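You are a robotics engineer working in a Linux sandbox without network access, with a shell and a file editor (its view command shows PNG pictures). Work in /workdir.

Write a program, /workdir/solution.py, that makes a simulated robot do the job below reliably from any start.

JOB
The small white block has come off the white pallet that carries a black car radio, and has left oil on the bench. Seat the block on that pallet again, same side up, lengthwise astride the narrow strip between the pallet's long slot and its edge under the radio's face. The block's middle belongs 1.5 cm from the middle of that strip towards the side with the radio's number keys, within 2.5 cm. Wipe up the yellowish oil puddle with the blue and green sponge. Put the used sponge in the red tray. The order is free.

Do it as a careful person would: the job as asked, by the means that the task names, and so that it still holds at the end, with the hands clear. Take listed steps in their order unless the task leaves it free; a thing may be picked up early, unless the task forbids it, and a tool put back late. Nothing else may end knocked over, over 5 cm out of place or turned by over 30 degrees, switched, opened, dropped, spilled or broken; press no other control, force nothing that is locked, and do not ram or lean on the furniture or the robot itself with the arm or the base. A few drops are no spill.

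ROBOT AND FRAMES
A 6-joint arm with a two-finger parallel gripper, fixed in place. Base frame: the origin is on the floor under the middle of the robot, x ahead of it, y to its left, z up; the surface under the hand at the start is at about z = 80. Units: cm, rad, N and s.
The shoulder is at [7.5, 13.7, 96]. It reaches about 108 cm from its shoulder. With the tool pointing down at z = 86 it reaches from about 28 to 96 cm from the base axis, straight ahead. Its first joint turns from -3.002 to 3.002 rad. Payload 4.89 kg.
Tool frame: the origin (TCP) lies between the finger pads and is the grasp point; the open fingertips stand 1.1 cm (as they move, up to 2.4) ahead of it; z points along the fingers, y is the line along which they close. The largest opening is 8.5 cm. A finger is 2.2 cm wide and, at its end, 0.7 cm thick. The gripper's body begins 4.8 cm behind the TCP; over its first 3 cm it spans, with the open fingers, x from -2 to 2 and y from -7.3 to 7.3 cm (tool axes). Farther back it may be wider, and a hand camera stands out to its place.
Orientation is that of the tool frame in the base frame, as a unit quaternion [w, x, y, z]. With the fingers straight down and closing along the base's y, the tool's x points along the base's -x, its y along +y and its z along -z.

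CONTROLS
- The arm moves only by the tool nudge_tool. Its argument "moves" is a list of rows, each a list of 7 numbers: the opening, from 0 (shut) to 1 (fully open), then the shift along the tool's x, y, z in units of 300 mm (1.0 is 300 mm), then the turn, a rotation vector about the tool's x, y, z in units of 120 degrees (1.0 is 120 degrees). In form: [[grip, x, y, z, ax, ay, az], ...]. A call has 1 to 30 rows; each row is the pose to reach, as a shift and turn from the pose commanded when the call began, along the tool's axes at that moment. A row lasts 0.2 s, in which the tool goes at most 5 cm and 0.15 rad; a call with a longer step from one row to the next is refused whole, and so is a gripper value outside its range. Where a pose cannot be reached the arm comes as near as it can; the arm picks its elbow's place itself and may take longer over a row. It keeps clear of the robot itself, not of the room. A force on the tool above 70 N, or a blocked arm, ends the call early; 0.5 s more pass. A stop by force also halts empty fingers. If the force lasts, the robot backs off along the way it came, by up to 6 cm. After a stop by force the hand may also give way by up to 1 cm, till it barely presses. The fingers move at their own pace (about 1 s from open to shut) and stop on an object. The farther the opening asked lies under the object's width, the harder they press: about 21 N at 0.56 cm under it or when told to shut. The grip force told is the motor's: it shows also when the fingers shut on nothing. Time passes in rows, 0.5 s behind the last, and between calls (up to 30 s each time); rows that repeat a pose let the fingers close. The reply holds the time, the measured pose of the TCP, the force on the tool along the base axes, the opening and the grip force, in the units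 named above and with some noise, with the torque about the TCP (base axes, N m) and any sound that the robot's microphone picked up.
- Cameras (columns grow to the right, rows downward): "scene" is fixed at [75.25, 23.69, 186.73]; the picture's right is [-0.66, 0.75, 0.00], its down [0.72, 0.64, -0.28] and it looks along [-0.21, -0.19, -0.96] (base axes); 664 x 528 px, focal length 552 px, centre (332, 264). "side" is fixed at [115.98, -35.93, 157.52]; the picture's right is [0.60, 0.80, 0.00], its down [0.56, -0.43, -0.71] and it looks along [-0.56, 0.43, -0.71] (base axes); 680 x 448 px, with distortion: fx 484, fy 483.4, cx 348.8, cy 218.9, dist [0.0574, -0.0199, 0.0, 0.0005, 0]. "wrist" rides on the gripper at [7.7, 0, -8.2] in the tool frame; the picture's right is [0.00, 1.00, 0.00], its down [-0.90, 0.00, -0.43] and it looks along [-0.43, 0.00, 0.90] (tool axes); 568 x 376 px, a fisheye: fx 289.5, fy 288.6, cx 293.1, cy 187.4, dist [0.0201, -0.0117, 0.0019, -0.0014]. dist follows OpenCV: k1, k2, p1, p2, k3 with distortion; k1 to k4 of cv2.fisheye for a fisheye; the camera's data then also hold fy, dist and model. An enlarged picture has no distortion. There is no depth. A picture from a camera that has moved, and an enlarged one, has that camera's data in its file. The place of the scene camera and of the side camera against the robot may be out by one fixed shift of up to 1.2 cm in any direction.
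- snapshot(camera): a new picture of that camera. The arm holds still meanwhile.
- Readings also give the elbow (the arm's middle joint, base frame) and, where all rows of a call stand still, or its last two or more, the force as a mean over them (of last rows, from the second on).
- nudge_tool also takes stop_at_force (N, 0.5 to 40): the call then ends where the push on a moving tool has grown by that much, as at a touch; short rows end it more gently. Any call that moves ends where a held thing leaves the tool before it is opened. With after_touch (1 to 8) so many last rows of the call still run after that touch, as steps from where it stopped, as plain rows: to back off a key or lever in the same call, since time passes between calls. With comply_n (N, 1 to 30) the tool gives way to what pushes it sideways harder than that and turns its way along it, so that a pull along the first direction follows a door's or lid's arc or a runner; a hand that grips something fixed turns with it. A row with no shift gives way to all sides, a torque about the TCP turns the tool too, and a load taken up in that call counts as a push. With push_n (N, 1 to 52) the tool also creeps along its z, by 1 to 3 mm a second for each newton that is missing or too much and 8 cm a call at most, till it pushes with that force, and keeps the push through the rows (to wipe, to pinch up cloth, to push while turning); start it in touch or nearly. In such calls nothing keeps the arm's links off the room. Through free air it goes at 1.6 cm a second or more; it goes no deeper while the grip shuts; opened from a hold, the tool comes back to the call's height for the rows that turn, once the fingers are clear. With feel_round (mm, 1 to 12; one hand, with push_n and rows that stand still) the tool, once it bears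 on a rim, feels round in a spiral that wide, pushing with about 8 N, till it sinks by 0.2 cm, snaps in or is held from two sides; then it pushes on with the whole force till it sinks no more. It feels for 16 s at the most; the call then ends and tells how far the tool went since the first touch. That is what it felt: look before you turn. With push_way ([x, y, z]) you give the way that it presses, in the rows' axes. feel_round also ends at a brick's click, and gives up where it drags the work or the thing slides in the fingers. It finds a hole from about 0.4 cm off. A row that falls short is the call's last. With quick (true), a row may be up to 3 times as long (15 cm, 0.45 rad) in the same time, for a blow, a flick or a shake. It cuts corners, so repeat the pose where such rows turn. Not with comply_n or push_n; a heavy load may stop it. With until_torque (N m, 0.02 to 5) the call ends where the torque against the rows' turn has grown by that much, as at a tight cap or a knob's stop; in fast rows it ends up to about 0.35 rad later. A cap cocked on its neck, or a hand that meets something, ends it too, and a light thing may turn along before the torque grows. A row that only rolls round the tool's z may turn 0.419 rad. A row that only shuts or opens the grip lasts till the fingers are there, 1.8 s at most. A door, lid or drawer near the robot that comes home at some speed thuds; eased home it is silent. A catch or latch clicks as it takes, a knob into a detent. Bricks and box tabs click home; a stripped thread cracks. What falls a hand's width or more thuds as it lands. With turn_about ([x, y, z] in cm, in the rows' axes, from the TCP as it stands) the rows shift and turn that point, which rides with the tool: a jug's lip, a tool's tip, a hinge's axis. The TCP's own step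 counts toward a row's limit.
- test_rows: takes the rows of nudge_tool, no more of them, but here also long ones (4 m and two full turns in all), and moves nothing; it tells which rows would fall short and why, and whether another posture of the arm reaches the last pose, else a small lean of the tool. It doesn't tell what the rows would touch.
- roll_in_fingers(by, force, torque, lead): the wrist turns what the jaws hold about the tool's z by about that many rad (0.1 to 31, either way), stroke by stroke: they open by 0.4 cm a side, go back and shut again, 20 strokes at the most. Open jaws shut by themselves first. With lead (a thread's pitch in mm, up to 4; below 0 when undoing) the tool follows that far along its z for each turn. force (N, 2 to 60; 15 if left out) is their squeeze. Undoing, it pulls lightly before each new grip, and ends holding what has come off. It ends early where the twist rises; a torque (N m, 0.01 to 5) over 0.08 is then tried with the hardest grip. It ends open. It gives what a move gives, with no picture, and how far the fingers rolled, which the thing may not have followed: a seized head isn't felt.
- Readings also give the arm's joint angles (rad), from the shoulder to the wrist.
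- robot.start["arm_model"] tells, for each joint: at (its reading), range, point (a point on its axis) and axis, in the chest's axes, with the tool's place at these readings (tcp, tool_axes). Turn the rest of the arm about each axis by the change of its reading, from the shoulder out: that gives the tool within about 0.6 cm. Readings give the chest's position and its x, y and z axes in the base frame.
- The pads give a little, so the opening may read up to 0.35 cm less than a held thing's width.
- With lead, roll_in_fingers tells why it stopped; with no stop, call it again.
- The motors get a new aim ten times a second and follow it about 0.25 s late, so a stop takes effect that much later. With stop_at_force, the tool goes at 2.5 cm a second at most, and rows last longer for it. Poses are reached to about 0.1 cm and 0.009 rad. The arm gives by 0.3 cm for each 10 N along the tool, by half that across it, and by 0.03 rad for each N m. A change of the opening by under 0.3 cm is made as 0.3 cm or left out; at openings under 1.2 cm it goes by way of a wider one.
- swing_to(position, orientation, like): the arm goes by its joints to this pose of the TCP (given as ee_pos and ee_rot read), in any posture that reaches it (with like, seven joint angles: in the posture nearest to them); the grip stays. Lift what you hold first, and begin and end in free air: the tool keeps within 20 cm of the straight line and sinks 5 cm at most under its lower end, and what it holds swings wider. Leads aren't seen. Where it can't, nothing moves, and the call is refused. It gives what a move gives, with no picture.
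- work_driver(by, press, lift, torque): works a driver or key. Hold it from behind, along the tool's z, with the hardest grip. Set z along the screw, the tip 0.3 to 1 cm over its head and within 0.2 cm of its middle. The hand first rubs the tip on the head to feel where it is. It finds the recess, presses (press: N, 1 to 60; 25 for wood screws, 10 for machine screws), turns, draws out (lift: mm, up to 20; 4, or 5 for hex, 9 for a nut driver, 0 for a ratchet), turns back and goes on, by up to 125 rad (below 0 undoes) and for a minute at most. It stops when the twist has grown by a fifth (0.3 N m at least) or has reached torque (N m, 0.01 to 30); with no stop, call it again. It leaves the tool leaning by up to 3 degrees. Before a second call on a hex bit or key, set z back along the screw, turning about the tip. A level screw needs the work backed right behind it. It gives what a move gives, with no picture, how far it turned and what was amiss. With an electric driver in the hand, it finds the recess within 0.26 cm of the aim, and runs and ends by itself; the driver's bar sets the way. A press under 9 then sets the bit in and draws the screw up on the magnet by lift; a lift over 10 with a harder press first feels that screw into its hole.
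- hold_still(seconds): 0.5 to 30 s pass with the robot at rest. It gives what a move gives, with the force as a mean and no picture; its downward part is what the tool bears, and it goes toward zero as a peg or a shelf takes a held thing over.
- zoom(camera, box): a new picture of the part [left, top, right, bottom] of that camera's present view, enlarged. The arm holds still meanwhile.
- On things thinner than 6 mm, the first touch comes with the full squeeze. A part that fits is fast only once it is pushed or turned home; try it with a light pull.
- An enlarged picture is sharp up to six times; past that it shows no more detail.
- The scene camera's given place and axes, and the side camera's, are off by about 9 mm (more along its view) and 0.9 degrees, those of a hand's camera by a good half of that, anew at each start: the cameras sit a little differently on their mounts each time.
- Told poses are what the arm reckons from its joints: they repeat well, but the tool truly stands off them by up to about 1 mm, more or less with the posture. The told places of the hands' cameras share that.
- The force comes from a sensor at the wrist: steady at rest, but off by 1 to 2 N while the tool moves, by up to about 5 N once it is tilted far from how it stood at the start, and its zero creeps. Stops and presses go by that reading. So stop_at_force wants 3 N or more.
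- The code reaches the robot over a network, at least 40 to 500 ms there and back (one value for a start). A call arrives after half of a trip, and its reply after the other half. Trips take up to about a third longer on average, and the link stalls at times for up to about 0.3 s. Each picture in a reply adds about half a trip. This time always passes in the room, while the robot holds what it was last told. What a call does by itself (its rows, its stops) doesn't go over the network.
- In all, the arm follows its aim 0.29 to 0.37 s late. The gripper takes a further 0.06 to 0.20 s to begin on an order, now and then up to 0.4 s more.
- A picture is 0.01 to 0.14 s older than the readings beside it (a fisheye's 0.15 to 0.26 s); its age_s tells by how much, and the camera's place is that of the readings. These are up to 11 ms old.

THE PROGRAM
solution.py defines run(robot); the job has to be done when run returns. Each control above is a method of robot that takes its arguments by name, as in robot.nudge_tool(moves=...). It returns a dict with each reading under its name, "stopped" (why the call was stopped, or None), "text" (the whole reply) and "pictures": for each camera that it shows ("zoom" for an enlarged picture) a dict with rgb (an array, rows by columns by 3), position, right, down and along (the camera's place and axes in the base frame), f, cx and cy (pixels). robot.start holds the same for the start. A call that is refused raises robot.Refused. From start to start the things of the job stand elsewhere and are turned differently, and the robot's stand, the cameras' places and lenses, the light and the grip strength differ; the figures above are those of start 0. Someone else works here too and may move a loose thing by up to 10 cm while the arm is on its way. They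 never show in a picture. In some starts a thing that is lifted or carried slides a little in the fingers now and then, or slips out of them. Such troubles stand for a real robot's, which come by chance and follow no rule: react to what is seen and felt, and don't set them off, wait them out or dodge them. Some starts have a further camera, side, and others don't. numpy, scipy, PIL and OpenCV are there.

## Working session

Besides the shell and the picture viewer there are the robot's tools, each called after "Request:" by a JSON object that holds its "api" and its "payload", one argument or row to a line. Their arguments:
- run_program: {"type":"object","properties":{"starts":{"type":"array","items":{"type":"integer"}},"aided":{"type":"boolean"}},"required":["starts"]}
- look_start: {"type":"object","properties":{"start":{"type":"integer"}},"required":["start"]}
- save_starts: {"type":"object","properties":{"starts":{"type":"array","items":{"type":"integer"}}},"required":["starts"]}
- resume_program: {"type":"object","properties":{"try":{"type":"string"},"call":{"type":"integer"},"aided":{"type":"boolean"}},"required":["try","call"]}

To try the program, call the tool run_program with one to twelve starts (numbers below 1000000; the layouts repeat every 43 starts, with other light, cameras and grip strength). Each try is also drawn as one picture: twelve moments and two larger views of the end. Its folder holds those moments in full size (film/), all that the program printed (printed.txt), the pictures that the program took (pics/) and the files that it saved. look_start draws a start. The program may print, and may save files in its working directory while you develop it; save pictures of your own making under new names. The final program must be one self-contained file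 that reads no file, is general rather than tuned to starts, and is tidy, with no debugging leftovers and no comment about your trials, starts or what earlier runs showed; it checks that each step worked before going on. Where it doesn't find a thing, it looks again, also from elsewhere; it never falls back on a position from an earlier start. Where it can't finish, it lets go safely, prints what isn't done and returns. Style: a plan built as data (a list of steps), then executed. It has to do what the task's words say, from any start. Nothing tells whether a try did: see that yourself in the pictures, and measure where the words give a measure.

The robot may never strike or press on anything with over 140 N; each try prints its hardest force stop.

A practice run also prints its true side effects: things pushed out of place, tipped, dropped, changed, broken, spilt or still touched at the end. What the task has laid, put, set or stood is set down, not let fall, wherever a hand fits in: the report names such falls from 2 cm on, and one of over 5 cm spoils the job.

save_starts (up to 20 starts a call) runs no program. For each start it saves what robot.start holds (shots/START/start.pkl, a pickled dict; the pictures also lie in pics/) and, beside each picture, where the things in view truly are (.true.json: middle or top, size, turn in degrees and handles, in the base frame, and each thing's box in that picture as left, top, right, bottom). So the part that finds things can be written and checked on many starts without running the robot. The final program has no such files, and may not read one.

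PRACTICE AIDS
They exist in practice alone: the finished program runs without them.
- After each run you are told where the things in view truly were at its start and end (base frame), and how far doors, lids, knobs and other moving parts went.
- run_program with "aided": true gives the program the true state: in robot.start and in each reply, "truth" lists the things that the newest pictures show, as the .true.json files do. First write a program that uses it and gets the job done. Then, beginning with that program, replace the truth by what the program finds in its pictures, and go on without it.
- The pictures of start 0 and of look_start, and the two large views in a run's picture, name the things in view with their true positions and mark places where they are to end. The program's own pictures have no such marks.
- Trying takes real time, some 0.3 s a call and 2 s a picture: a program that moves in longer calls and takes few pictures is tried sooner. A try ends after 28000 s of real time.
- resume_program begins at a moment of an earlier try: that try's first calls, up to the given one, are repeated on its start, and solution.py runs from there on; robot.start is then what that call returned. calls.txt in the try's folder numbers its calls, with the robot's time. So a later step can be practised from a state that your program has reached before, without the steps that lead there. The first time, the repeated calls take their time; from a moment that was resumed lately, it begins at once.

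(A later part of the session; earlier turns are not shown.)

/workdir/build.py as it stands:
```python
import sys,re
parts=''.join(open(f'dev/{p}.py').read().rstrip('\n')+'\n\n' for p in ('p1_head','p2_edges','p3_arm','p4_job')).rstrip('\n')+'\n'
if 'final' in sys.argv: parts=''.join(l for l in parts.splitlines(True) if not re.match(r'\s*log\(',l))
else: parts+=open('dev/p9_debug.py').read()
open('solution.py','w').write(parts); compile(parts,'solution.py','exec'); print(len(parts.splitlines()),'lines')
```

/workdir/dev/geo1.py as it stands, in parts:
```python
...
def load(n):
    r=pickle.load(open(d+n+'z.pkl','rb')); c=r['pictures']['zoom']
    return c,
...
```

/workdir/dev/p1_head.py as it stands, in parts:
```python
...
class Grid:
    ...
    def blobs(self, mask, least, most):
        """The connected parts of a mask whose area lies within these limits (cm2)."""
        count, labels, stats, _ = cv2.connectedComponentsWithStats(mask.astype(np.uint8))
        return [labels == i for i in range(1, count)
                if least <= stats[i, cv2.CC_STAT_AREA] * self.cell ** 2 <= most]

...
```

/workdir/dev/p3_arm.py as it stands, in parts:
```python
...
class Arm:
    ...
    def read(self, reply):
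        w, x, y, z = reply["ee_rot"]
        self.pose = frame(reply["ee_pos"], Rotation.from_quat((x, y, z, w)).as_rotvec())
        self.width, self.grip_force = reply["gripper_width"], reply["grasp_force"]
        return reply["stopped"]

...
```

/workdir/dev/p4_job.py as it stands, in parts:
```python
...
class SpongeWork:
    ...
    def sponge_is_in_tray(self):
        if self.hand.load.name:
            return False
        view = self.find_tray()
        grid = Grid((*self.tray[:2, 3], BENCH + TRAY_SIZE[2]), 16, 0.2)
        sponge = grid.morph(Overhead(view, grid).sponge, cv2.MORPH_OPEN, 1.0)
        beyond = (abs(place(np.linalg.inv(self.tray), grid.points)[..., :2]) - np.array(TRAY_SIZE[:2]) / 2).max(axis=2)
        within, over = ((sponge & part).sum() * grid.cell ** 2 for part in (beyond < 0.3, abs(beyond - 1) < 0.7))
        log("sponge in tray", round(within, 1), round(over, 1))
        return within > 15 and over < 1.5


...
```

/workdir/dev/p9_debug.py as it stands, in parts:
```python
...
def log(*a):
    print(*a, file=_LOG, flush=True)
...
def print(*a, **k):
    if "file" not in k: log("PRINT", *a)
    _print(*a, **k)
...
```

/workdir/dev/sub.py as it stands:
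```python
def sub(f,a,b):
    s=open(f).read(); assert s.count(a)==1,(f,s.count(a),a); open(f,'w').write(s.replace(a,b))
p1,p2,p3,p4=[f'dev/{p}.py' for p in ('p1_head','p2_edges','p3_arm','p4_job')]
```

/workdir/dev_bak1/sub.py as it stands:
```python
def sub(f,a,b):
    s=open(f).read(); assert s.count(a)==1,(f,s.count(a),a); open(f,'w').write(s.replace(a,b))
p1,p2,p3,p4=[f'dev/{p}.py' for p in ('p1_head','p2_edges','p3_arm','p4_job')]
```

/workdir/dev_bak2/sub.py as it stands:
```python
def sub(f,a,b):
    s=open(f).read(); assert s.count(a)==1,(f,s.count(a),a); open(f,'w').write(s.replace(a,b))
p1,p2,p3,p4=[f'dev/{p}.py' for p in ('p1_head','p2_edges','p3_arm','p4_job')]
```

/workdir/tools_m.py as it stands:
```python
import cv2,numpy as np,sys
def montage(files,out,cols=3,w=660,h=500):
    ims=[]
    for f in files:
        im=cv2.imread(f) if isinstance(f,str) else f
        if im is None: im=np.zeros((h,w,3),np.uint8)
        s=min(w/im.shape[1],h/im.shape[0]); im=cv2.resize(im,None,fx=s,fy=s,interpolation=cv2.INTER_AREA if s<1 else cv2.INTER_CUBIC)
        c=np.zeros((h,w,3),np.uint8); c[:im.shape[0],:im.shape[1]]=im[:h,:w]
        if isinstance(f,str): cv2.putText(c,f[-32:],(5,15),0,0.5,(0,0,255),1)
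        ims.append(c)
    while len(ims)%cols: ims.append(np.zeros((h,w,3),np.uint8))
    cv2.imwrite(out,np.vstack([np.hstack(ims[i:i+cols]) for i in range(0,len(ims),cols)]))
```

Request:
{"api": "run_program", "payload": {
  "starts": [53,54,55,56,57,58,59,60,61,62],
  "aided": true
}}

```text
start 53: the program ran to its end; ended at 178 s after 103 calls; force stops 0; side effects: none; picture: runs/017_start53/film.png
truly, at the start (base frame, cm): small white edge block middle [79.0, -4.6, 80.9], turned -43.0 degrees; pallet front edge top [97.8, 16.8, 80.0], turned -45.0 degrees; sponge middle [75.3, 23.9, 81.8]; reject tray middle [98.5, -36.0, 82.7], turned -55.0 degrees
truly, at the end (base frame, cm): small white edge block middle [98.1, 16.7, 80.9], turned -45.0 degrees; pallet front edge top [97.8, 16.8, 80.0], turned -45.0 degrees; sponge middle [98.3, -35.8, 82.0]; reject tray middle [97.8, -36.0, 82.7], turned -55.0 degrees; radio upper right soft key middle [104.7, 16.8, 90.2], slid to -0.0 (shut 0.0, open 0.1); radio lower right soft key middle [104.5, 16.6, 88.1], slid to -0.0 (shut 0.0, open 0.1); radio upper left soft key middle [96.0, 25.5, 90.2], slid to -0.0 (shut 0.0, open 0.1); radio seek key middle [99.7, 20.5, 84.4], slid to -0.0 (shut 0.0, open 0.1); radio number one key middle [106.4, 15.7, 92.1], slid to -0.0 (shut 0.0, open 0.1); radio tone key middle [101.5, 18.7, 84.4], slid to -0.0 (shut 0.0, open 0.1); radio lower left soft key middle [95.8, 25.3, 88.1], slid to -0.0 (shut 0.0, open 0.1); radio back key middle [97.8, 22.4, 84.4], slid to -0.0 (shut 0.0, open 0.1); radio number two key middle [107.5, 14.7, 92.1], slid to -0.0 (shut 0.0, open 0.1); radio number five key middle [107.4, 14.6, 90.8], slid to -0.0 (shut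 0.0, open 0.1); radio eject key middle [107.7, 14.9, 93.6], slid to -0.0 (shut 0.0, open 0.1); radio number eight key middle [107.3, 14.5, 89.5], slid to -0.0 (shut 0.0, open 0.1)
truly, parts that move: radio power key slides from 0 (shut) to 1 (open) mm: -0 at the start, -0 to -0 on the way, -0 at the end; radio am key slides from 0 (shut) to 1 (open) mm: -0 at the start, -0 to -0 on the way, -0 at the end; radio upper left soft key slides from 0 (shut) to 1 (open) mm: -0 at the start, -0 to -0 on the way, -0 at the end; radio fm key slides from 0 (shut) to 1 (open) mm: -0 at the start, -0 to -0 on the way, -0 at the end; radio disc key slides from 0 (shut) to 1 (open) mm: -0 at the start, -0 to -0 on the way, -0 at the end; radio aux key slides from 0 (shut) to 1 (open) mm: -0 at the start, -0 to -0 on the way, -0 at the end; radio test key slides from 0 (shut) to 1 (open) mm: -0 at the start, -0 to -0 on the way, -0 at the end; radio lower left soft key slides from 0 (shut) to 1 (open) mm: -0 at the start, -0 to -0 on the way, -0 at the end
done: the pallet is found and measured
done: the block is seated on the pallet
done: the oil is wiped up
done: the sponge lies in the red tray
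done: the block is in its seat at the end

start 54: the program ran to its end; ended at 216 s after 126 calls; force stops 0; side effects: none; picture: runs/017_start54/film.png
truly, at the start (base frame, cm): small white edge block middle [81.9, 6.1, 80.9], turned 68.0 degrees; pallet front edge top [87.2, 20.3, 80.0], turned -45.0 degrees; sponge middle [47.0, 15.9, 81.6]; reject tray middle [75.9, -20.5, 82.7], turned 59.0 degrees
truly, at the end (base frame, cm): small white edge block middle [87.4, 20.2, 80.9], turned -45.0 degrees; pallet front edge top [87.2, 20.3, 80.0], turned -45.0 degrees; sponge middle [76.1, -20.5, 82.0]; reject tray middle [75.9, -20.5, 82.7], turned 59.0 degrees; radio upper right soft key middle [94.1, 20.4, 90.2], slid to -0.0 (shut 0.0, open 0.1); radio lower right soft key middle [93.9, 20.2, 88.1], slid to -0.0 (shut 0.0, open 0.1); radio tone key middle [90.9, 22.2, 84.4], slid to -0.0 (shut 0.0, open 0.1); radio seek key middle [89.0, 24.0, 84.4], slid to -0.0 (shut 0.0, open 0.1); radio star key middle [95.4, 18.9, 88.2], slid to -0.0 (shut 0.0, open 0.1); radio upper left soft key middle [85.4, 29.1, 90.2], slid to -0.0 (shut 0.0, open 0.1); radio number two key middle [96.9, 18.3, 92.1], slid to -0.0 (shut 0.0, open 0.1); radio number five key middle [96.8, 18.1, 90.8], slid to -0.0 (shut 0.0, open 0.1); radio back key middle [87.2, 25.9, 84.4], slid to -0.0 (shut 0.0, open 0.1); radio lower left soft key middle [85.2, 28.8, 88.1], slid to -0.0 (shut 0.0, open 0.1); radio eject key middle [97.1, 18.4, 93.6], slid to -0.0 (shut 0.0, open 0.1); radio number eight key middle [96.7, 18.0, 89.5], slid to -0.0 (shut 0.0, open 0.1)
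truly, parts that move: radio power key slides from 0 (shut) to 1 (open) mm: -0 at the start, -0 to -0 on the way, -0 at the end; radio am key slides from 0 (shut) to 1 (open) mm: -0 at the start, -0 to -0 on the way, -0 at the end; radio eject key slides from 0 (shut) to 1 (open) mm: -0 at the start, -0 to -0 on the way, -0 at the end; radio number one key slides from 0 (shut) to 1 (open) mm: -0 at the start, -0 to -0 on the way, -0 at the end; radio upper left soft key slides from 0 (shut) to 1 (open) mm: -0 at the start, -0 to -0 on the way, -0 at the end; radio upper right soft key slides from 0 (shut) to 1 (open) mm: -0 at the start, -0 to -0 on the way, -0 at the end; radio fm key slides from 0 (shut) to 1 (open) mm: -0 at the start, -0 to -0 on the way, -0 at the end; radio number two key slides from 0 (shut) to 1 (open) mm: -0 at the start, -0 to -0 on the way, -0 at the end
setback: the thing slipped out of the fingers
done: the pallet is found and measured
done: the block is seated on the pallet
done: the oil is wiped up
done: the sponge lies in the red tray
done: the block is in its seat at the end

start 55: the program ran to its end; ended at 188 s after 126 calls; force stops 0; side effects: none; picture: runs/017_start55/film.png
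truly, at the start (base frame, cm): small white edge block middle [89.4, 3.0, 80.9], turned -33.0 degrees; pallet front edge top [94.3, 13.3, 80.0], turned -45.0 degrees; sponge middle [44.8, 1.8, 81.6]; reject tray middle [70.8, -28.0, 82.7], turned -103.0 degrees
truly, at the end (base frame, cm): small white edge block middle [94.5, 13.2, 80.9], turned -45.0 degrees; pallet front edge top [94.3, 13.3, 80.0], turned -45.0 degrees; sponge middle [71.0, -27.7, 82.0]; reject tray middle [70.8, -28.0, 82.7], turned -103.0 degrees; radio upper right soft key middle [101.1, 13.3, 90.2], slid to -0.0 (shut 0.0, open 0.1); radio lower right soft key middle [100.9, 13.1, 88.1], slid to -0.0 (shut 0.0, open 0.1); radio upper left soft key middle [92.4, 22.0, 90.2], slid to -0.0 (shut 0.0, open 0.1); radio seek key middle [96.1, 17.0, 84.4], slid to -0.0 (shut 0.0, open 0.1); radio lower left soft key middle [92.2, 21.8, 88.1], slid to -0.0 (shut 0.0, open 0.1); radio number one key middle [102.8, 12.2, 92.1], slid to -0.0 (shut 0.0, open 0.1); radio number four key middle [102.7, 12.0, 90.8], slid to -0.0 (shut 0.0, open 0.1); radio tone key middle [98.0, 15.2, 84.4], slid to -0.0 (shut 0.0, open 0.1); radio back key middle [94.3, 18.8, 84.4], slid to -0.0 (shut 0.0, open 0.1); radio am key middle [91.0, 24.1, 92.0], slid to -0.0 (shut 0.0, open 0.1); radio number two key middle [104.0, 11.2, 92.1], slid to -0.0 (shut 0.0, open 0.1); radio number five key middle [103.9, 11.1, 90.8], slid to -0.0 (shut 0.0, open 0.1)
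truly, parts that move: radio power key slides from 0 (shut) to 1 (open) mm: -0 at the start, -0 to -0 on the way, -0 at the end; radio am key slides from 0 (shut) to 1 (open) mm: -0 at the start, -0 to -0 on the way, -0 at the end; radio upper left soft key slides from 0 (shut) to 1 (open) mm: -0 at the start, -0 to -0 on the way, -0 at the end; radio fm key slides from 0 (shut) to 1 (open) mm: -0 at the start, -0 to -0 on the way, -0 at the end; radio disc key slides from 0 (shut) to 1 (open) mm: -0 at the start, -0 to -0 on the way, -0 at the end; radio number one key slides from 0 (shut) to 1 (open) mm: -0 at the start, -0 to -0 on the way, -0 at the end; radio eject key slides from 0 (shut) to 1 (open) mm: -0 at the start, -0 to -0 on the way, -0 at the end; radio upper right soft key slides from 0 (shut) to 1 (open) mm: -0 at the start, -0 to -0 on the way, -0 at the end
setback: the fingers missed the block
done: the pallet is found and measured
done: the block is seated on the pallet
done: the oil is wiped up
done: the sponge lies in the red tray
done: the block is in its seat at the end

start 56: the program ran to its end; ended at 187 s after 102 calls; force stops 0; side effects: none; picture: runs/017_start56/film.png
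truly, at the start (base frame, cm): small white edge block middle [81.8, 2.5, 80.9], turned 19.0 degrees; pallet front edge top [90.7, 23.8, 80.0], turned -45.0 degrees; sponge middle [44.1, 20.6, 81.6]; reject tray middle [80.8, -24.1, 82.7], turned -97.0 degrees; scan button middle [46.9, 35.9, 82.6], slid to -0.0 (shut 0.0, open 0.2); yellow code scanner middle [47.7, 35.0, 81.3], turned -45.0 degrees; label printer plug middle [37.0, 53.3, 86.2], turned -45.0 degrees; blue print button middle [14.4, 39.9, 87.7], slid to -0.0 (shut 0.0, open 0.2); printer lid middle [17.7, 47.3, 88.2], turned to -0.0 degrees (shut 0.0, open 110.0); label printer cord middle [30.6, 51.3, 80.8]; label printer middle [15.3, 45.0, 83.9], turned -45.0 degrees
truly, at the end (base frame, cm): small white edge block middle [91.0, 23.7, 80.9], turned -46.0 degrees; pallet front edge top [90.7, 23.8, 80.0], turned -45.0 degrees; sponge middle [81.0, -24.4, 82.0]; reject tray middle [80.8, -24.1, 82.7], turned -97.0 degrees; radio upper right soft key middle [97.6, 23.9, 90.2], slid to -0.0 (shut 0.0, open 0.1); radio lower right soft key middle [97.4, 23.7, 88.1], slid to -0.0 (shut 0.0, open 0.1); radio number one key middle [99.3, 22.7, 92.1], slid to -0.0 (shut 0.0, open 0.1); radio number four key middle [99.2, 22.6, 90.8], slid to -0.0 (shut 0.0, open 0.1); radio number seven key middle [99.1, 22.5, 89.5], slid to -0.0 (shut 0.0, open 0.1); radio tone key middle [94.5, 25.7, 84.4], slid to -0.0 (shut 0.0, open 0.1); radio star key middle [98.9, 22.3, 88.2], slid to -0.0 (shut 0.0, open 0.1); radio seek key middle [92.6, 27.5, 84.4], slid to -0.0 (shut 0.0, open 0.1); radio upper left soft key middle [88.9, 32.6, 90.2], slid to -0.0 (shut 0.0, open 0.1); radio number two key middle [100.5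, 21.8, 92.1], slid to -0.0 (shut 0.0, open 0.1); radio number five key middle [100.3, 21.6, 90.8], slid to -0.0 (shut 0.0, open 0.1); radio eject key middle [100.6, 21.9, 93.6], slid to -0.0 (shut 0.0, open 0.1)
truly, parts that move: scan button slides from 0 (shut) to 2 (open) mm: -0 at the start, -0 to -0 on the way, -0 at the end; blue print button slides from 0 (shut) to 2 (open) mm: -0 at the start, -0 to -0 on the way, -0 at the end; printer lid turns from 0 (shut) to 110 (open) degrees: -0 at the start, -0 to -0 on the way, -0 at the end; radio power key slides from 0 (shut) to 1 (open) mm: -0 at the start, -0 to -0 on the way, -0 at the end; radio am key slides from 0 (shut) to 1 (open) mm: -0 at the start, -0 to -0 on the way, -0 at the end; radio upper left soft key slides from 0 (shut) to 1 (open) mm: -0 at the start, -0 to -0 on the way, -0 at the end; radio fm key slides from 0 (shut) to 1 (open) mm: -0 at the start, -0 to -0 on the way, -0 at the end; radio disc key slides from 0 (shut) to 1 (open) mm: -0 at the start, -0 to -0 on the way, -0 at the end
done: the pallet is found and measured
done: the block is seated on the pallet
done: the oil is wiped up
done: the sponge lies in the red tray
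done: the block is in its seat at the end

start 57: the program ran to its end; ended at 173 s after 112 calls; force stops 0; side effects: none; picture: runs/017_start57/film.png
truly, at the start (base frame, cm): small white edge block middle [90.2, -3.4, 80.9], turned -165.0 degrees; pallet front edge top [97.8, 16.8, 80.0], turned -45.0 degrees; sponge middle [44.6, 10.6, 81.6]; reject tray middle [91.9, -37.4, 82.7], turned -91.0 degrees
truly, at the end (base frame, cm): small white edge block middle [97.9, 16.9, 80.9], turned -45.0 degrees; pallet front edge top [97.8, 16.8, 80.0], turned -45.0 degrees; sponge middle [92.9, -37.4, 82.0]; reject tray middle [91.8, -37.4, 82.7], turned -91.0 degrees; radio upper right soft key middle [104.7, 16.8, 90.2], slid to -0.0 (shut 0.0, open 0.1); radio upper left soft key middle [96.0, 25.5, 90.2], slid to -0.0 (shut 0.0, open 0.1); radio lower right soft key middle [104.5, 16.6, 88.1], slid to -0.0 (shut 0.0, open 0.1); radio lower left soft key middle [95.8, 25.3, 88.1], slid to -0.0 (shut 0.0, open 0.1); radio seek key middle [99.7, 20.5, 84.4], slid to -0.0 (shut 0.0, open 0.1); radio tone key middle [101.5, 18.7, 84.4], slid to -0.0 (shut 0.0, open 0.1); radio number one key middle [106.4, 15.7, 92.1], slid to -0.0 (shut 0.0, open 0.1); radio back key middle [97.8, 22.4, 84.4], slid to -0.0 (shut 0.0, open 0.1); radio star key middle [106.0, 15.3, 88.2], slid to -0.0 (shut 0.0, open 0.1); radio am key middle [94.5, 27.6, 92.0], slid to -0.0 (shut 0.0, open 0.1); radio disc key middle [94.3, 27.5, 90.4], slid to -0.0 (shut 0.0, open 0.1); radio number two key middle [107.5, 14.7, 92.1], slid to -0.0 (shut 0.0, open 0.1)
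truly, parts that move: radio number one key slides from 0 (shut) to 1 (open) mm: -0 at the start, -0 to -0 on the way, -0 at the end; radio eject key slides from 0 (shut) to 1 (open) mm: -0 at the start, -0 to -0 on the way, -0 at the end; radio power key slides from 0 (shut) to 1 (open) mm: -0 at the start, -0 to -0 on the way, -0 at the end; radio upper right soft key slides from 0 (shut) to 1 (open) mm: -0 at the start, -0 to -0 on the way, -0 at the end; radio am key slides from 0 (shut) to 1 (open) mm: -0 at the start, -0 to -0 on the way, -0 at the end; radio number two key slides from 0 (shut) to 1 (open) mm: -0 at the start, -0 to -0 on the way, -0 at the end; radio fm key slides from 0 (shut) to 1 (open) mm: -0 at the start, -0 to -0 on the way, -0 at the end; radio number three key slides from 0 (shut) to 1 (open) mm: -0 at the start, -0 to -0 on the way, -0 at the end
done: the pallet is found and measured
done: the block is seated on the pallet
done: the oil is wiped up
done: the sponge lies in the red tray
done: the block is in its seat at the end

start 58: the program ran to its end; ended at 171 s after 102 calls; force stops 0; side effects: none; picture: runs/017_start58/film.png
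truly, at the start (base frame, cm): small white edge block middle [61.1, 56.4, 80.9], turned -156.0 degrees; pallet front edge top [57.3, 71.0, 80.0], turned 0.0 degrees; sponge middle [34.9, 40.0, 81.6]; reject tray middle [76.5, 28.6, 82.7], turned 14.0 degrees
truly, at the end (base frame, cm): small white edge block middle [57.4, 71.1, 80.9], turned -1.0 degrees; pallet front edge top [57.3, 71.0, 80.0], turned 0.0 degrees; sponge middle [76.3, 28.5, 82.0]; reject tray middle [76.5, 28.6, 82.7], turned 14.0 degrees; radio upper right soft key middle [62.2, 75.9, 90.2], slid to -0.0 (shut 0.0, open 0.1); radio upper left soft key middle [49.9, 75.9, 90.2], slid to -0.0 (shut 0.0, open 0.1); radio lower right soft key middle [62.2, 75.6, 88.1], slid to -0.0 (shut 0.0, open 0.1); radio seek key middle [56.0, 74.9, 84.4], slid to -0.0 (shut 0.0, open 0.1); radio lower left soft key middle [49.9, 75.6, 88.1], slid to -0.0 (shut 0.0, open 0.1); radio tone key middle [58.6, 75.0, 84.4], slid to -0.0 (shut 0.0, open 0.1); radio number one key middle [64.2, 76.3, 92.1], slid to -0.0 (shut 0.0, open 0.1); radio number four key middle [64.2, 76.1, 90.8], slid to -0.0 (shut 0.0, open 0.1); radio back key middle [53.4, 75.0, 84.4], slid to -0.0 (shut 0.0, open 0.1); radio number seven key middle [64.2, 75.9, 89.5], slid to -0.0 (shut 0.0, open 0.1); radio star key middle [64.2, 75.8, 88.2], slid to -0.0 (shut 0.0, open 0.1); radio am key middle [47.3, 76.3, 92.0], slid to -0.0 (shut 0.0, open 0.1)
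truly, parts that move: radio power key slides from 0 (shut) to 1 (open) mm: -0 at the start, -0 to -0 on the way, -0 at the end; radio am key slides from 0 (shut) to 1 (open) mm: -0 at the start, -0 to -0 on the way, -0 at the end; radio upper left soft key slides from 0 (shut) to 1 (open) mm: -0 at the start, -0 to -0 on the way, -0 at the end; radio fm key slides from 0 (shut) to 1 (open) mm: -0 at the start, -0 to -0 on the way, -0 at the end; radio disc key slides from 0 (shut) to 1 (open) mm: -0 at the start, -0 to -0 on the way, -0 at the end; radio aux key slides from 0 (shut) to 1 (open) mm: -0 at the start, -0 to -0 on the way, -0 at the end; radio lower left soft key slides from 0 (shut) to 1 (open) mm: -0 at the start, -0 to -0 on the way, -0 at the end; radio test key slides from 0 (shut) to 1 (open) mm: -0 at the start, -0 to -0 on the way, -0 at the end
done: the pallet is found and measured
done: the block is seated on the pallet
done: the oil is wiped up
done: the sponge lies in the red tray
done: the block is in its seat at the end

start 59: the program ran to its end; ended at 177 s after 103 calls; force stops 0; side effects: none; picture: runs/017_start59/film.png
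truly, at the start (base frame, cm): small white edge block middle [84.9, 8.2, 80.9], turned -143.0 degrees; pallet front edge top [94.2, 20.3, 80.0], turned -45.0 degrees; sponge middle [41.8, 16.5, 81.6]; reject tray middle [81.4, -27.3, 82.7], turned -23.0 degrees; scan button middle [50.4, 32.3, 82.6], slid to -0.0 (shut 0.0, open 0.2); yellow code scanner middle [51.3, 31.5, 81.3], turned -45.0 degrees
truly, at the end (base frame, cm): small white edge block middle [94.5, 20.2, 80.9], turned -45.0 degrees; pallet front edge top [94.2, 20.3, 80.0], turned -45.0 degrees; sponge middle [81.3, -27.3, 82.0]; reject tray middle [81.4, -27.3, 82.7], turned -23.0 degrees; radio upper right soft key middle [101.1, 20.4, 90.2], slid to -0.0 (shut 0.0, open 0.1); radio lower right soft key middle [100.9, 20.2, 88.1], slid to -0.0 (shut 0.0, open 0.1); radio number one key middle [102.8, 19.2, 92.1], slid to -0.0 (shut 0.0, open 0.1); radio number four key middle [102.7, 19.1, 90.8], slid to -0.0 (shut 0.0, open 0.1); radio number seven key middle [102.6, 19.0, 89.5], slid to -0.0 (shut 0.0, open 0.1); radio tone key middle [98.0, 22.2, 84.4], slid to -0.0 (shut 0.0, open 0.1); radio seek key middle [96.1, 24.0, 84.4], slid to -0.0 (shut 0.0, open 0.1); radio star key middle [102.5, 18.9, 88.2], slid to -0.0 (shut 0.0, open 0.1); radio upper left soft key middle [92.4, 29.1, 90.2], slid to -0.0 (shut 0.0, open 0.1); radio number two key middle [104.0, 18.3, 92.1], slid to -0.0 (shut 0.0, open 0.1); radio number five key middle [103.9, 18.1, 90.8], slid to -0.0 (shut 0.0, open 0.1); radio eject key middle [104.2, 18.4, 93.6], slid to -0.0 (shut 0.0, open 0.1)
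truly, parts that move: scan button slides from 0 (shut) to 2 (open) mm: -0 at the start, -0 to -0 on the way, -0 at the end; radio power key slides from 0 (shut) to 1 (open) mm: -0 at the start, -0 to -0 on the way, -0 at the end; radio am key slides from 0 (shut) to 1 (open) mm: -0 at the start, -0 to -0 on the way, -0 at the end; radio upper left soft key slides from 0 (shut) to 1 (open) mm: -0 at the start, -0 to -0 on the way, -0 at the end; radio fm key slides from 0 (shut) to 1 (open) mm: -0 at the start, -0 to -0 on the way, -0 at the end; radio disc key slides from 0 (shut) to 1 (open) mm: -0 at the start, -0 to -0 on the way, -0 at the end; radio number one key slides from 0 (shut) to 1 (open) mm: -0 at the start, -0 to -0 on the way, -0 at the end; radio aux key slides from 0 (shut) to 1 (open) mm: -0 at the start, -0 to -0 on the way, -0 at the end
done: the pallet is found and measured
done: the block is seated on the pallet
done: the oil is wiped up
done: the sponge lies in the red tray
done: the block is in its seat at the end

start 60: the program ran to its end; ended at 185 s after 118 calls; force stops 0; side effects: none; picture: runs/017_start60/film.png
truly, at the start (base frame, cm): small white edge block middle [55.1, -60.8, 80.9], turned -167.0 degrees; pallet front edge top [71.0, -57.3, 80.0], turned -90.0 degrees; sponge middle [35.6, -33.9, 81.6]; reject tray middle [31.5, -85.7, 82.7], turned -26.0 degrees
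truly, at the end (base frame, cm): small white edge block middle [71.1, -57.5, 80.9], turned -90.0 degrees; pallet front edge top [71.0, -57.3, 80.0], turned -90.0 degrees; sponge middle [31.4, -85.6, 82.0]; reject tray middle [31.5, -85.7, 82.7], turned -27.0 degrees; radio upper right soft key middle [75.9, -62.2, 90.2], slid to -0.0 (shut 0.0, open 0.1); radio upper left soft key middle [75.9, -49.9, 90.2], slid to -0.0 (shut 0.0, open 0.1); radio lower right soft key middle [75.6, -62.2, 88.1], slid to -0.0 (shut 0.0, open 0.1); radio seek key middle [74.9, -56.0, 84.4], slid to -0.0 (shut 0.0, open 0.1); radio lower left soft key middle [75.6, -49.9, 88.1], slid to -0.0 (shut 0.0, open 0.1); radio tone key middle [75.0, -58.6, 84.4], slid to -0.0 (shut 0.0, open 0.1); radio back key middle [75.0, -53.4, 84.4], slid to -0.0 (shut 0.0, open 0.1); radio am key middle [76.3, -47.3, 92.0], slid to -0.0 (shut 0.0, open 0.1); radio disc key middle [76.1, -47.3, 90.4], slid to -0.0 (shut 0.0, open 0.1); radio number two key middle [76.4, -65.7, 92.1], slid to -0.0 (shut 0.0, open 0.1); radio number five key middle [76.3, -65.7, 90.8], slid to -0.0 (shut 0.0, open 0.1); radio eject key middle [76.7, -65.7, 93.6], slid to -0.0 (shut 0.0, open 0.1)
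truly, parts that move: radio power key slides from 0 (shut) to 1 (open) mm: -0 at the start, -0 to -0 on the way, -0 at the end; radio am key slides from 0 (shut) to 1 (open) mm: -0 at the start, -0 to -0 on the way, -0 at the end; radio upper left soft key slides from 0 (shut) to 1 (open) mm: -0 at the start, -0 to -0 on the way, -0 at the end; radio fm key slides from 0 (shut) to 1 (open) mm: -0 at the start, -0 to -0 on the way, -0 at the end; radio disc key slides from 0 (shut) to 1 (open) mm: -0 at the start, -0 to -0 on the way, -0 at the end; radio aux key slides from 0 (shut) to 1 (open) mm: -0 at the start, -0 to -0 on the way, -0 at the end; radio lower left soft key slides from 0 (shut) to 1 (open) mm: -0 at the start, -0 to -0 on the way, -0 at the end; radio test key slides from 0 (shut) to 1 (open) mm: -0 at the start, -0 to -0 on the way, -0 at the end
setback: the block is no longer where it was
done: the pallet is found and measured
done: the block is seated on the pallet
done: the oil is wiped up
done: the sponge lies in the red tray
done: the block is in its seat at the end

start 61: the program ran to its end; ended at 178 s after 102 calls; force stops 0; side effects: none; picture: runs/017_start61/film.png
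truly, at the start (base frame, cm): small white edge block middle [83.6, -3.4, 80.9], turned -46.0 degrees; pallet front edge top [90.7, 16.8, 80.0], turned -45.0 degrees; sponge middle [41.4, 7.6, 81.6]; reject tray middle [76.4, -33.6, 82.7], turned -56.0 degrees; printer lid middle [17.7, 40.3, 88.2], turned to -0.0 degrees (shut 0.0, open 110.0); label printer plug middle [37.0, 46.2, 86.2], turned -45.0 degrees; blue print button middle [14.4, 32.8, 87.7], slid to -0.0 (shut 0.0, open 0.2); scan button middle [46.9, 28.8, 82.6], slid to -0.0 (shut 0.0, open 0.2); yellow code scanner middle [47.7, 27.9, 81.3], turned -45.0 degrees; label printer middle [15.3, 37.9, 83.9], turned -45.0 degrees; label printer cord middle [30.6, 44.2, 80.8]
truly, at the end (base frame, cm): small white edge block middle [90.9, 16.7, 80.9], turned -45.0 degrees; pallet front edge top [90.7, 16.8, 80.0], turned -45.0 degrees; sponge middle [76.4, -33.7, 82.0]; reject tray middle [76.4, -33.6, 82.7], turned -56.0 degrees; radio upper right soft key middle [97.6, 16.8, 90.2], slid to -0.0 (shut 0.0, open 0.1); radio lower right soft key middle [97.4, 16.6, 88.1], slid to -0.0 (shut 0.0, open 0.1); radio upper left soft key middle [88.9, 25.5, 90.2], slid to -0.0 (shut 0.0, open 0.1); radio seek key middle [92.6, 20.5, 84.4], slid to -0.0 (shut 0.0, open 0.1); radio lower left soft key middle [88.7, 25.3, 88.1], slid to -0.0 (shut 0.0, open 0.1); radio number one key middle [99.3, 15.7, 92.1], slid to -0.0 (shut 0.0, open 0.1); radio tone key middle [94.5, 18.7, 84.4], slid to -0.0 (shut 0.0, open 0.1); radio number four key middle [99.2, 15.5, 90.8], slid to -0.0 (shut 0.0, open 0.1); radio back key middle [90.8, 22.3, 84.4], slid to -0.0 (shut 0.0, open 0.1); radio number seven key middle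 [99.1, 15.4, 89.5], slid to -0.0 (shut 0.0, open 0.1); radio star key middle [98.9, 15.3, 88.2], slid to -0.0 (shut 0.0, open 0.1); radio am key middle [87.4, 27.6, 92.0], slid to -0.0 (shut 0.0, open 0.1)
truly, parts that move: printer lid turns from 0 (shut) to 110 (open) degrees: -0 at the start, -0 to -0 on the way, -0 at the end; blue print button slides from 0 (shut) to 2 (open) mm: -0 at the start, -0 to -0 on the way, -0 at the end; scan button slides from 0 (shut) to 2 (open) mm: -0 at the start, -0 to -0 on the way, -0 at the end; radio power key slides from 0 (shut) to 1 (open) mm: -0 at the start, -0 to -0 on the way, -0 at the end; radio am key slides from 0 (shut) to 1 (open) mm: -0 at the start, -0 to -0 on the way, -0 at the end; radio upper left soft key slides from 0 (shut) to 1 (open) mm: -0 at the start, -0 to -0 on the way, -0 at the end; radio eject key slides from 0 (shut) to 1 (open) mm: -0 at the start, -0 to -0 on the way, -0 at the end; radio number one key slides from 0 (shut) to 1 (open) mm: -0 at the start, -0 to -0 on the way, -0 at the end
done: the pallet is found and measured
done: the block is seated on the pallet
done: the oil is wiped up
done: the sponge lies in the red tray
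done: the block is in its seat at the end

start 62: the program ran to its end; ended at 165 s after 102 calls; force stops 0; side effects: none; picture: runs/017_start62/film.png
truly, at the start (base frame, cm): small white edge block middle [58.8, 54.3, 80.9], turned -8.0 degrees; pallet front edge top [52.3, 71.0, 80.0], turned 0.0 degrees; sponge middle [26.6, 48.7, 81.6]; reject tray middle [80.8, 28.9, 82.7], turned -134.0 degrees; scan button middle [12.8, 48.5, 82.6], slid to -0.0 (shut 0.0, open 0.2); yellow code scanner middle [14.0, 48.5, 81.3], turned 0.0 degrees
truly, at the end (base frame, cm): small white edge block middle [52.6, 71.1, 80.9], turned 1.0 degrees; pallet front edge top [52.3, 71.0, 80.0], turned 0.0 degrees; sponge middle [80.8, 28.7, 82.0]; reject tray middle [80.8, 28.9, 82.7], turned -134.0 degrees; radio upper right soft key middle [57.2, 75.9, 90.2], slid to -0.0 (shut 0.0, open 0.1); radio lower right soft key middle [57.2, 75.6, 88.1], slid to -0.0 (shut 0.0, open 0.1); radio upper left soft key middle [44.9, 75.9, 90.2], slid to -0.0 (shut 0.0, open 0.1); radio seek key middle [51.0, 74.9, 84.4], slid to -0.0 (shut 0.0, open 0.1); radio number one key middle [59.2, 76.3, 92.1], slid to -0.0 (shut 0.0, open 0.1); radio tone key middle [53.6, 75.0, 84.4], slid to -0.0 (shut 0.0, open 0.1); radio number four key middle [59.2, 76.1, 90.8], slid to -0.0 (shut 0.0, open 0.1); radio lower left soft key middle [44.9, 75.6, 88.1], slid to -0.0 (shut 0.0, open 0.1); radio number seven key middle [59.2, 75.9, 89.5], slid to -0.0 (shut 0.0, open 0.1); radio back key middle [48.4, 75.0, 84.4], slid to -0.0 (shut 0.0, open 0.1); radio star key middle [59.2, 75.8, 88.2], slid to -0.0 (shut 0.0, open 0.1); radio number two key middle [60.7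, 76.4, 92.1], slid to -0.0 (shut 0.0, open 0.1)
truly, parts that move: scan button slides from 0 (shut) to 2 (open) mm: -0 at the start, -0 to -0 on the way, -0 at the end; radio power key slides from 0 (shut) to 1 (open) mm: -0 at the start, -0 to -0 on the way, -0 at the end; radio am key slides from 0 (shut) to 1 (open) mm: -0 at the start, -0 to -0 on the way, -0 at the end; radio upper left soft key slides from 0 (shut) to 1 (open) mm: -0 at the start, -0 to -0 on the way, -0 at the end; radio fm key slides from 0 (shut) to 1 (open) mm: -0 at the start, -0 to -0 on the way, -0 at the end; radio disc key slides from 0 (shut) to 1 (open) mm: -0 at the start, -0 to -0 on the way, -0 at the end; radio number one key slides from 0 (shut) to 1 (open) mm: -0 at the start, -0 to -0 on the way, -0 at the end; radio eject key slides from 0 (shut) to 1 (open) mm: -0 at the start, -0 to -0 on the way, -0 at the end
done: the pallet is found and measured
done: the block is seated on the pallet
done: the oil is wiped up
done: the sponge lies in the red tray
done: the block is in its seat at the end
```

```bash
cd /workdir; python3 digest.py 17; python3 show.py 17.55 all | sed -n '/^PIC 7 /,/^PIC 10 /p' | cut -c1-200; echo; python3 show.py 17.54 | sed -n '/^PIC 8 /,/^PIC 12 /p' | cut -c1-200;  echo; python3 show.py 17.53 | sed -n '/spot_puddles/,/sponge in tray/p' | cut -c1-200
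```

```text
53: pal 0.96 err 0.56 2look 0.87 0.92 0.89 hov 0.92 hold 0.86/0.27 edge 0.28 down 0.17 seat 0.0/0.002 0.0/0.002 | oil 0.0/1.0 sp 0.94 tray 0.93 0.19 dn -1.32 look 59. in 46.0/1.2 | risky cpu 15
54: pal 0.93 err 0.62 2look 0.91 0.92 0.9 0.9 hov 0.94 0.97 hold 0.87/0.24 edge 0.23 down 0.35 seat -0.03/0.004 -0.05/0.005 | oil 0.0/1.0 sp 0.9 tray 0.92 -0.68 dn 0.56 look 59. in 49.9/0.0 | risky cpu 18
55: pal 0.93 err 0.77 2look 0.85 0.83 0.9 0.88 hov 0.96 0.94 hold 0.86/0.23 edge 0.23 down 0.17 seat -0.05/0.009 -0.05/0.01 | oil 0.0/1.0 sp 0.93 tray 0.9 -0.69 dn 0.51 look 58. in 50.2/0.0 | risky cpu 18
56: pal 0.9 err 0.82 2look 0.92 0.82 0.86 hov 0.93 hold 0.85/0.25 edge 0.23 down 0.39 seat -0.06/0.014 -0.06/0.013 | oil 0.0/1.0 sp 0.92 tray 0.91 -0.67 dn 0.37 look 60. in 49.8/0.0 | risky cpu 15
57: pal 0.88 err 0.83 2look 0.92 0.91 0.92 hov 0.96 hold 0.88/0.1 edge 0.22 down 0.4 seat -0.02/0.001 0.0/0.002 | oil 0.0/1.0 sp 0.91 tray 0.89 -0.27 dn -0.24 look 154 62. in 50.6/0.0 | risky cpu 15
58: pal 0.93 err 0.76 2look 0.88 0.92 0.87 hov 0.91 hold 0.86/0.38 edge 0.2 down 0.44 seat -0.04/0.008 -0.03/0.009 | oil 0.0/1.0 sp 0.92 tray 0.93 -0.67 dn 0.47 look 61. in 48.9/0.0 | risky cpu 15
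59: pal 0.95 err 0.68 2look 0.85 0.89 0.89 hov 0.9 hold 0.9/0.1 edge 0.13 down 0.37 seat -0.06/0.009 -0.08/0.009 | oil 0.0/1.0 sp 0.94 tray 0.93 -0.67 dn 0.61 look 60. in 49.0/0.0 | risky cpu 16
60: pal 0.84 err 0.9 2look 0.95 0.85 0.88 0.9 hov 0.06 0.93 hold 0.87/0.15 edge 0.19 down 0.42 seat -0.08/0.002 -0.1/0.002 | oil 0.0/1.0 sp 0.92 tray 0.89 -0.7 dn 0.62 look 62. in 48.4/0.0 | risky cpu 17
61: pal 0.91 err 0.85 2look 0.87 0.91 0.88 hov 0.95 hold 0.89/0.14 edge 0.18 down 0.21 seat -0.04/0.005 -0.07/0.004 | oil 0.0/1.0 sp 0.93 tray 0.92 -0.66 dn 0.52 look 60. in 49.5/0.0 | risky cpu 16
62: pal 0.9 err 0.83 2look 0.87 0.88 0.88 hov 0.92 hold 0.88/0.76 edge 0.11 down -0.07 seat -0.13/0.009 -0.17/0.01 | oil 0.0/1.0 sp 0.92 tray 0.91 -0.67 dn 0.61 look 63. in 49.0/0.0 | risky cpu 15
PIC 7 call 20 zoom  [(B[89.4, 3.0, 80.9], -33.0, 0), (S[44.8, 1.8, 81.6]), (T[70.8, -28.0, 82.7], -103.0, 0)]
fits 12.6 0.92 [89.49  3.07 80.9 ] yaw -33.3 roll -1.0 pitch -0.5 flat 12.6 0.91
two looks 0.85 [89.48  3.07 80.91] yaw -33.2 roll -0.3 pitch -0.0
seated? -10.76 -3.65 0.01 0.21
choose take the block 0.03
transfer 0.0 0.37 [91.34 10.07 82.5 ] yaw -45.2 roll -0.0 pitch 0.0
choose get there 0.0
move 5 [87.81  0.41 86.69] yaw 0.99 lean 0.36 side -0.00 8.53 0.1 {} None
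jaws 6.7 6.73 0.1
PIC 8 call 25 zoom  [(B[89.4, 3.0, 80.9], -33.0, 0), (S[44.8, 1.8, 81.6]), (T[70.8, -28.0, 82.7], -103.0, 0)]
fits 12.7 0.92 [89.52  3.08 80.89] yaw -33.2 roll -0.9 pitch 0.4 flat 12.8 0.93
hover 0.96 [89.52  3.08 80.89] yaw -33.2 roll -0.4 pitch 0.1
move 2 [88.16  1.05 84.86] yaw 0.99 lean 0.37 side 0.00 6.73 0.1 {} None
   call 27 t 37.8 F [-1.8, -0.5, -0.4] []
move 5 [88.67  1.73 82.55] yaw 0.99 lean 0.36 side -0.00 6.73 0.0 {g: 4.0} None
jaws 4.25 4.23 0.0
PRINT setback: the fingers missed the block
jaws 6.7 6.73 0.1
move 6 [86.97 -0.93 91.01] yaw 0.98 lean 0.37 side -0.00 6.73 0.0 {} None
jaws 8.5 8.53 0.1
choose look at it 0.0
choose get there 0.0
move 10 [ 87.1    2.86 103.  ] yaw 0.04 lean -0.00 side 0.00 8.53 0.1 {} None
PIC 9 call 38 snapshot  [(B[84.3, -4.8, 80.9], -33.0, 0), (S[44.8, 1.8, 81.6]), (T[70.8, -28.0, 82.7], -103.0, 0)]
others [(0.12, array([84., -5.])), (0.03, array([ 98., -14.])), (0.02, array([104.,   8.]))]
PIC 10 call 40 zoom  [(B[84.3, -4.8, 80.9], -33.0, 0), (S[44.8, 1.8, 81.6]), (T[70.8, -28.0, 82.7], -103.0, 0)]

PIC 8 call 25 zoom  [(B[81.9, 6.1, 80.9], 68.0, 0)
hover 0.94 [82.01  6.23 80.84] yaw 67.4 roll -0.1 pitch -0.1
jaws 4.25 4.99 20.2
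PRINT setback: the thing slipped out of the fingers
jaws 6.7 6.72 0.1
PIC 9 call 40 snapshot  [(B[84.7, 17.3, 81.3], -44.0, 0), (S[47.0, 15.9, 81.6]), (T[75.9, -20.5, 82.7], 59.0, 0)]
PIC 10 call 42 zoom  [(B[84.7, 17.3, 81.3], -44.0, 0)
first look [84.2 17.2 81. ] [(13.5, 0.92), (13.5, 0.92)]
PIC 11 call 45 zoom  [(B[84.7, 17.3, 81.3], -44.0, 0)
two looks 0.92 [84.83 17.31 81.3 ] yaw -44.1 roll 0.2 pitch -0.0
seated? -4.03 -0.33 0.4 0.026
choose take the block 0.0
transfer 0.0 0.36 [84.26 17.21 82.5 ] yaw -45.6 roll -0.0 pitch 0.0
jaws 6.7 6.72 0.0
PIC 12 call 50 zoom  [(B[84.7, 17.3, 81.3], -44.0, 0)

sighting spot_puddles 0.89 [66.6 -5.4 81. ]
PIC 13 call 52 snapshot  [(B[98.1, 16.7, 80.9], -45.0, 0), (S[75.3, 23.9, 81.8]), (T[98.5, -36.0, 82.7], -55.0, 0)]
puddles [(0.58, array([67.3, -7.9, 80. ]), array([6.8, 6. ]))]
sighting spot_trays 1.0 [100.3 -35.8  81. ]
PIC 14 call 55 snapshot  [(B[98.1, 16.7, 80.9], -45.0, 0), (S[75.3, 23.9, 81.8]), (T[98.5, -36.0, 82.7], -55.0, 0)]
tray ('[ 98.57 -35.95  80.  ] yaw 34.4', 0.97, 0.97)
sighting spot_sponges 1.0 [76.4 25.2 81. ]
PIC 15 call 58 snapshot  [(B[98.1, 16.7, 80.9], -45.0, 0), (S[75.3, 23.9, 81.8]), (T[98.5, -36.0, 82.7], -55.0, 0)]
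sponge ('[75.59 23.86 80.  ] yaw 149.0', (9.0, 6.0, 3.2), 0.97, 0.99)
choose take the sponge 0.09
PIC 16 call 61 snapshot  [(B[98.1, 16.7, 80.9], -45.0, 0), (S[75.3, 23.9, 81.8]), (T[98.5, -36.0, 82.7], -55.0, 0)]
sponge ('[75.62 23.77 80.  ] yaw 149.0', (9.0, 6.0, 3.2), 0.94, 0.99)
choose take the sponge 0.09
jaws 4.5 4.56 7.0
choose wipe 0.29
move 6 [71.83 -3.67 83.39] yaw -0.79 lean 0.00 side 0.00 4.56 6.3 {g: 4.0} stopped in row 6: TOUCH
move 14 [ 62.88 -12.54  82.85] yaw -0.79 lean 0.00 side 0.00 4.56 7.4 {'push_n': 6.0} None
move 1 [ 62.88 -12.55  82.85] yaw -0.79 lean 0.00 side -0.00 4.56 6.7 {'push_n': 6.0} None
move 13 [71.53 -3.71 82.88] yaw -0.78 lean -0.01 side -0.01 4.56 7.5 {'push_n': 6.0} None
move 1 [71.69 -3.66 82.85] yaw -0.79 lean 0.00 side -0.00 4.56 7.7 {'push_n': 6.0} None
move 13 [ 63.   -12.35  82.73] yaw -0.79 lean -0.00 side 0.01 4.56 7.1 {'push_n': 6.0} None
PIC 17 call 78 snapshot  [(B[98.1, 16.7, 80.9], -45.0, 0), (S[77.1, 0.2, 83.7]), (T[98.5, -36.0, 82.7], -55.0, 0)]
oil left 0.0 seen 1.0
choose reach into the tray 0.19
PIC 18 call 82 snapshot  [(B[98.1, 16.7, 80.9], -45.0, 0), (S[98.5, -35.8, 90.5]), (T[98.5, -36.0, 82.7], -55.0, 0)]
tray ('[ 98.72 -36.03  80.  ] yaw 34.4', 0.96, 0.4)
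sponge down at -1.32
PIC 19 call 88 snapshot  [(B[98.1, 16.7, 80.9], -45.0, 0), (S[98.3, -35.8, 82.0]), (T[97.8, -36.0, 82.7], -55.0, 0)]
sponge looks 59.6875
PIC 20 call 93 snapshot  [(B[98.1, 16.7, 80.9], -45.0, 0), (S[98.3, -35.8, 82.0]), (T[97.8, -36.0, 82.7], -55.0, 0)]
tray ('[ 97.94 -35.94  80.  ] yaw 35.5', 0.93, 0.71)
sponge in tray 46.0 1.2
```

```bash
cd /workdir && python3 show.py 17.62 all | grep -A7 -B2 "^hold" | cut -c1-200; python3 show.py 17.53 all | sed -n '/^PIC 18/,/^PIC 19/p' | cut -c1-200; python3 show.py 17.53 p 18 19 20
```

```text
move 18 [52.68 65.05 84.3 ] yaw 1.57 lean 0.36 side 0.00 5.0 33.0 {g: 12.0} None
PIC 9 call 32 zoom  [(B[52.6, 66.7, 81.9], 0.0, 7), (S[26.6, 48.7, 81.6]), (T[80.8, 28.9, 82.7], -134.0, 0)]
hold 0.88 0.76 [52.74 66.69 81.75] yaw -0.1 roll 3.5 pitch 0.4 expected [52.67 66.57 82.49] yaw -0.0 roll -0.1 pitch 0.3
   call 33 t 54.2 F [-0.5, -0.2, -0.6] []
move 8 [52.66 68.51 84.26] yaw 1.58 lean 0.42 side -0.00 5.0 33.0 {g: 6.0} None
   call 34 t 57.2 F [-0.5, -0.9, -0.7] []
move 13 [52.6  69.38 84.13] yaw 1.58 lean 0.42 side -0.00 5.0 32.8 {g: 4.0} stopped in row 12: TOUCH
edge at [0.11 0.02 0.76]
   call 35 t 59.0 F [-0.1, -0.2, -0.1] []
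move 6 [52.59 69.33 83.3 ] yaw 1.58 lean 0.42 side -0.00 5.0 32.6 {g: 4.0} stopped in row 6: TOUCH
PIC 18 call 82 snapshot  [(B[98.1, 16.7, 80.9], -45.0, 0), (S[98.5, -35.8, 90.5]), (T[98.5, -36.0, 82.7], -55.0, 0)]
tray ('[ 98.72 -36.03  80.  ] yaw 34.4', 0.96, 0.4)
   call 83 t 151.0 F [-0.2, -0.4, 3.3] []
move 18 [ 98.04 -35.8   83.94] yaw -0.97 lean 0.33 side 0.22 4.51 6.3 {g: 4.0} None
sponge down at -1.32
jaws 8.5 8.52 0.0
move 5 [ 98.02 -35.8   88.44] yaw -0.97 lean 0.33 side 0.22 8.52 0.2 {} None
PIC 19 call 88 snapshot  [(B[98.1, 16.7, 80.9], -45.0, 0), (S[98.3, -35.8, 82.0]), (T[97.8, -36.0, 82.7], -55.0, 0)]
```

View /workdir/tmp/a.png

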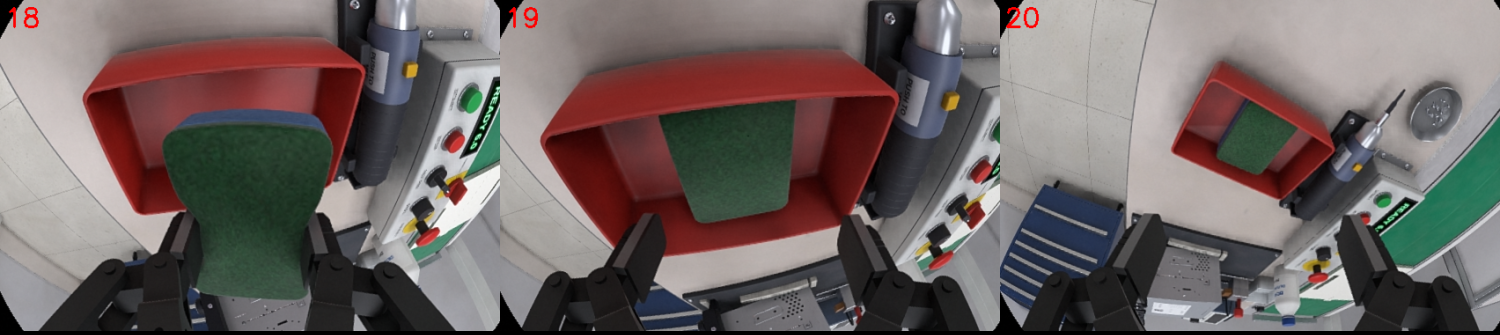

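```bash
cd /workdir && python3 - <<'EOF'
exec(open('dev/sub.py').read())
sub(p4,'''        within, over = ((sponge & part).sum() * grid.cell ** 2 for part in (beyond < 0.3, abs(beyond - 1) < 0.7))
        log("sponge in tray", round(within, 1), round(over, 1))
        return within > 15 and over < 1.5
''','''        sponge = max(grid.blobs(sponge, 1, 200), key=lambda blob: blob[beyond < 0].sum(), default=sponge)
        within, over = (sponge[part].sum() * grid.cell ** 2 for part in (beyond < 0.6, beyond >= 0.6))
        log("sponge in tray", round(within, 1), round(over, 1))
        return within > 15 and over < 2.0
''')
EOF
python3 build.py; cat exp.py; for d in runs/01[4-7]*; do ls $d/pics 2>/dev/null | grep -c "000_side"; done | sort | uniq -c; ls runs/017_start62 runs/017_start62/pics | head -60 | tr '\n' ' '
python3 - <<'EOF'
import glob,pickle,json
for s in range(20):
    f=glob.glob(f'/workdir/shots/{s}/pics/*scene.true.json')
    if f:
        T=json.load(open(f[0])); T=T if isinstance(T,list) else T.get('things',T)
        print(s,[t['centre'] for t in T if t['name']=='small white edge block'], len(glob.glob(f'/workdir/shots/{s}/pics/*side.png')))
EOF
```

```text
1583 lines
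import sys,subprocess
subprocess.run(['python3','build.py'],stdout=subprocess.DEVNULL)
s=open('solution.py').read()
s=s.replace("    _run(_Spy(robot))","    experiment(_Spy(robot))")+"\n"+open(sys.argv[1]).read()
open('solution.py','w').write(s)
     35 2
runs/017_start62: calls.txt film film.png log.txt p01.pkl p02.pkl p03.pkl p04.pkl p05.pkl p06.pkl p07.pkl p08.pkl p09.pkl p10.pkl p11.pkl p12.pkl p13.pkl p14.pkl p15.pkl p16.pkl p17.pkl p18.pkl p19.pkl p20.pkl p21.pkl p22.pkl p23.pkl pics printed.txt solution.py  runs/017_start62/pics: 000_scene.json 000_scene.png 000_side.json 000_side.png 000_wrist.json 000_wrist.png 004_zoom.json 004_zoom.png 007_zoom.json 007_zoom.png 011_zoom.json 011_zoom.png 015_zoom.json 015_zoom.png 019_wrist.json 019_wrist.png 021_zoom.json 021_zoom.png 025_zoom.json 025_zoom.png 031_zoom.json 031_zoom.png 040_zoom.json 040_zoom.png 054_wrist.json 054_wrist.png 056_zoom.json 0 [[84.9, 0.9, 80.9]] 1
1 [[95.4, 1.5, 80.9]] 1
2 [[87.2, -1.6, 80.9]] 1
3 [[76.2, -1.1, 80.9]] 1
4 [[87.5, 5.5, 80.9]] 1
5 [[51.4, -59.0, 80.9]] 1
6 [[92.1, -2.9, 80.9]] 1
7 [[55.1, 54.0, 80.9]] 1
8 [[91.5, 3.0, 80.9]] 1
9 [[86.7, 1.0, 80.9]] 1
10 [[79.0, -4.6, 80.9]] 1
11 [[81.9, 6.1, 80.9]] 1
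12 [[89.4, 3.0, 80.9]] 1
13 [[81.8, 2.5, 80.9]] 1
14 [[90.2, -3.4, 80.9]] 1
15 [[61.1, 56.4, 80.9]] 1
16 [[84.9, 8.1, 80.9]] 1
17 [[55.1, -60.8, 80.9]] 1
18 [[83.6, -3.4, 80.9]] 1
19 [[58.8, 54.3, 80.9]] 1
```

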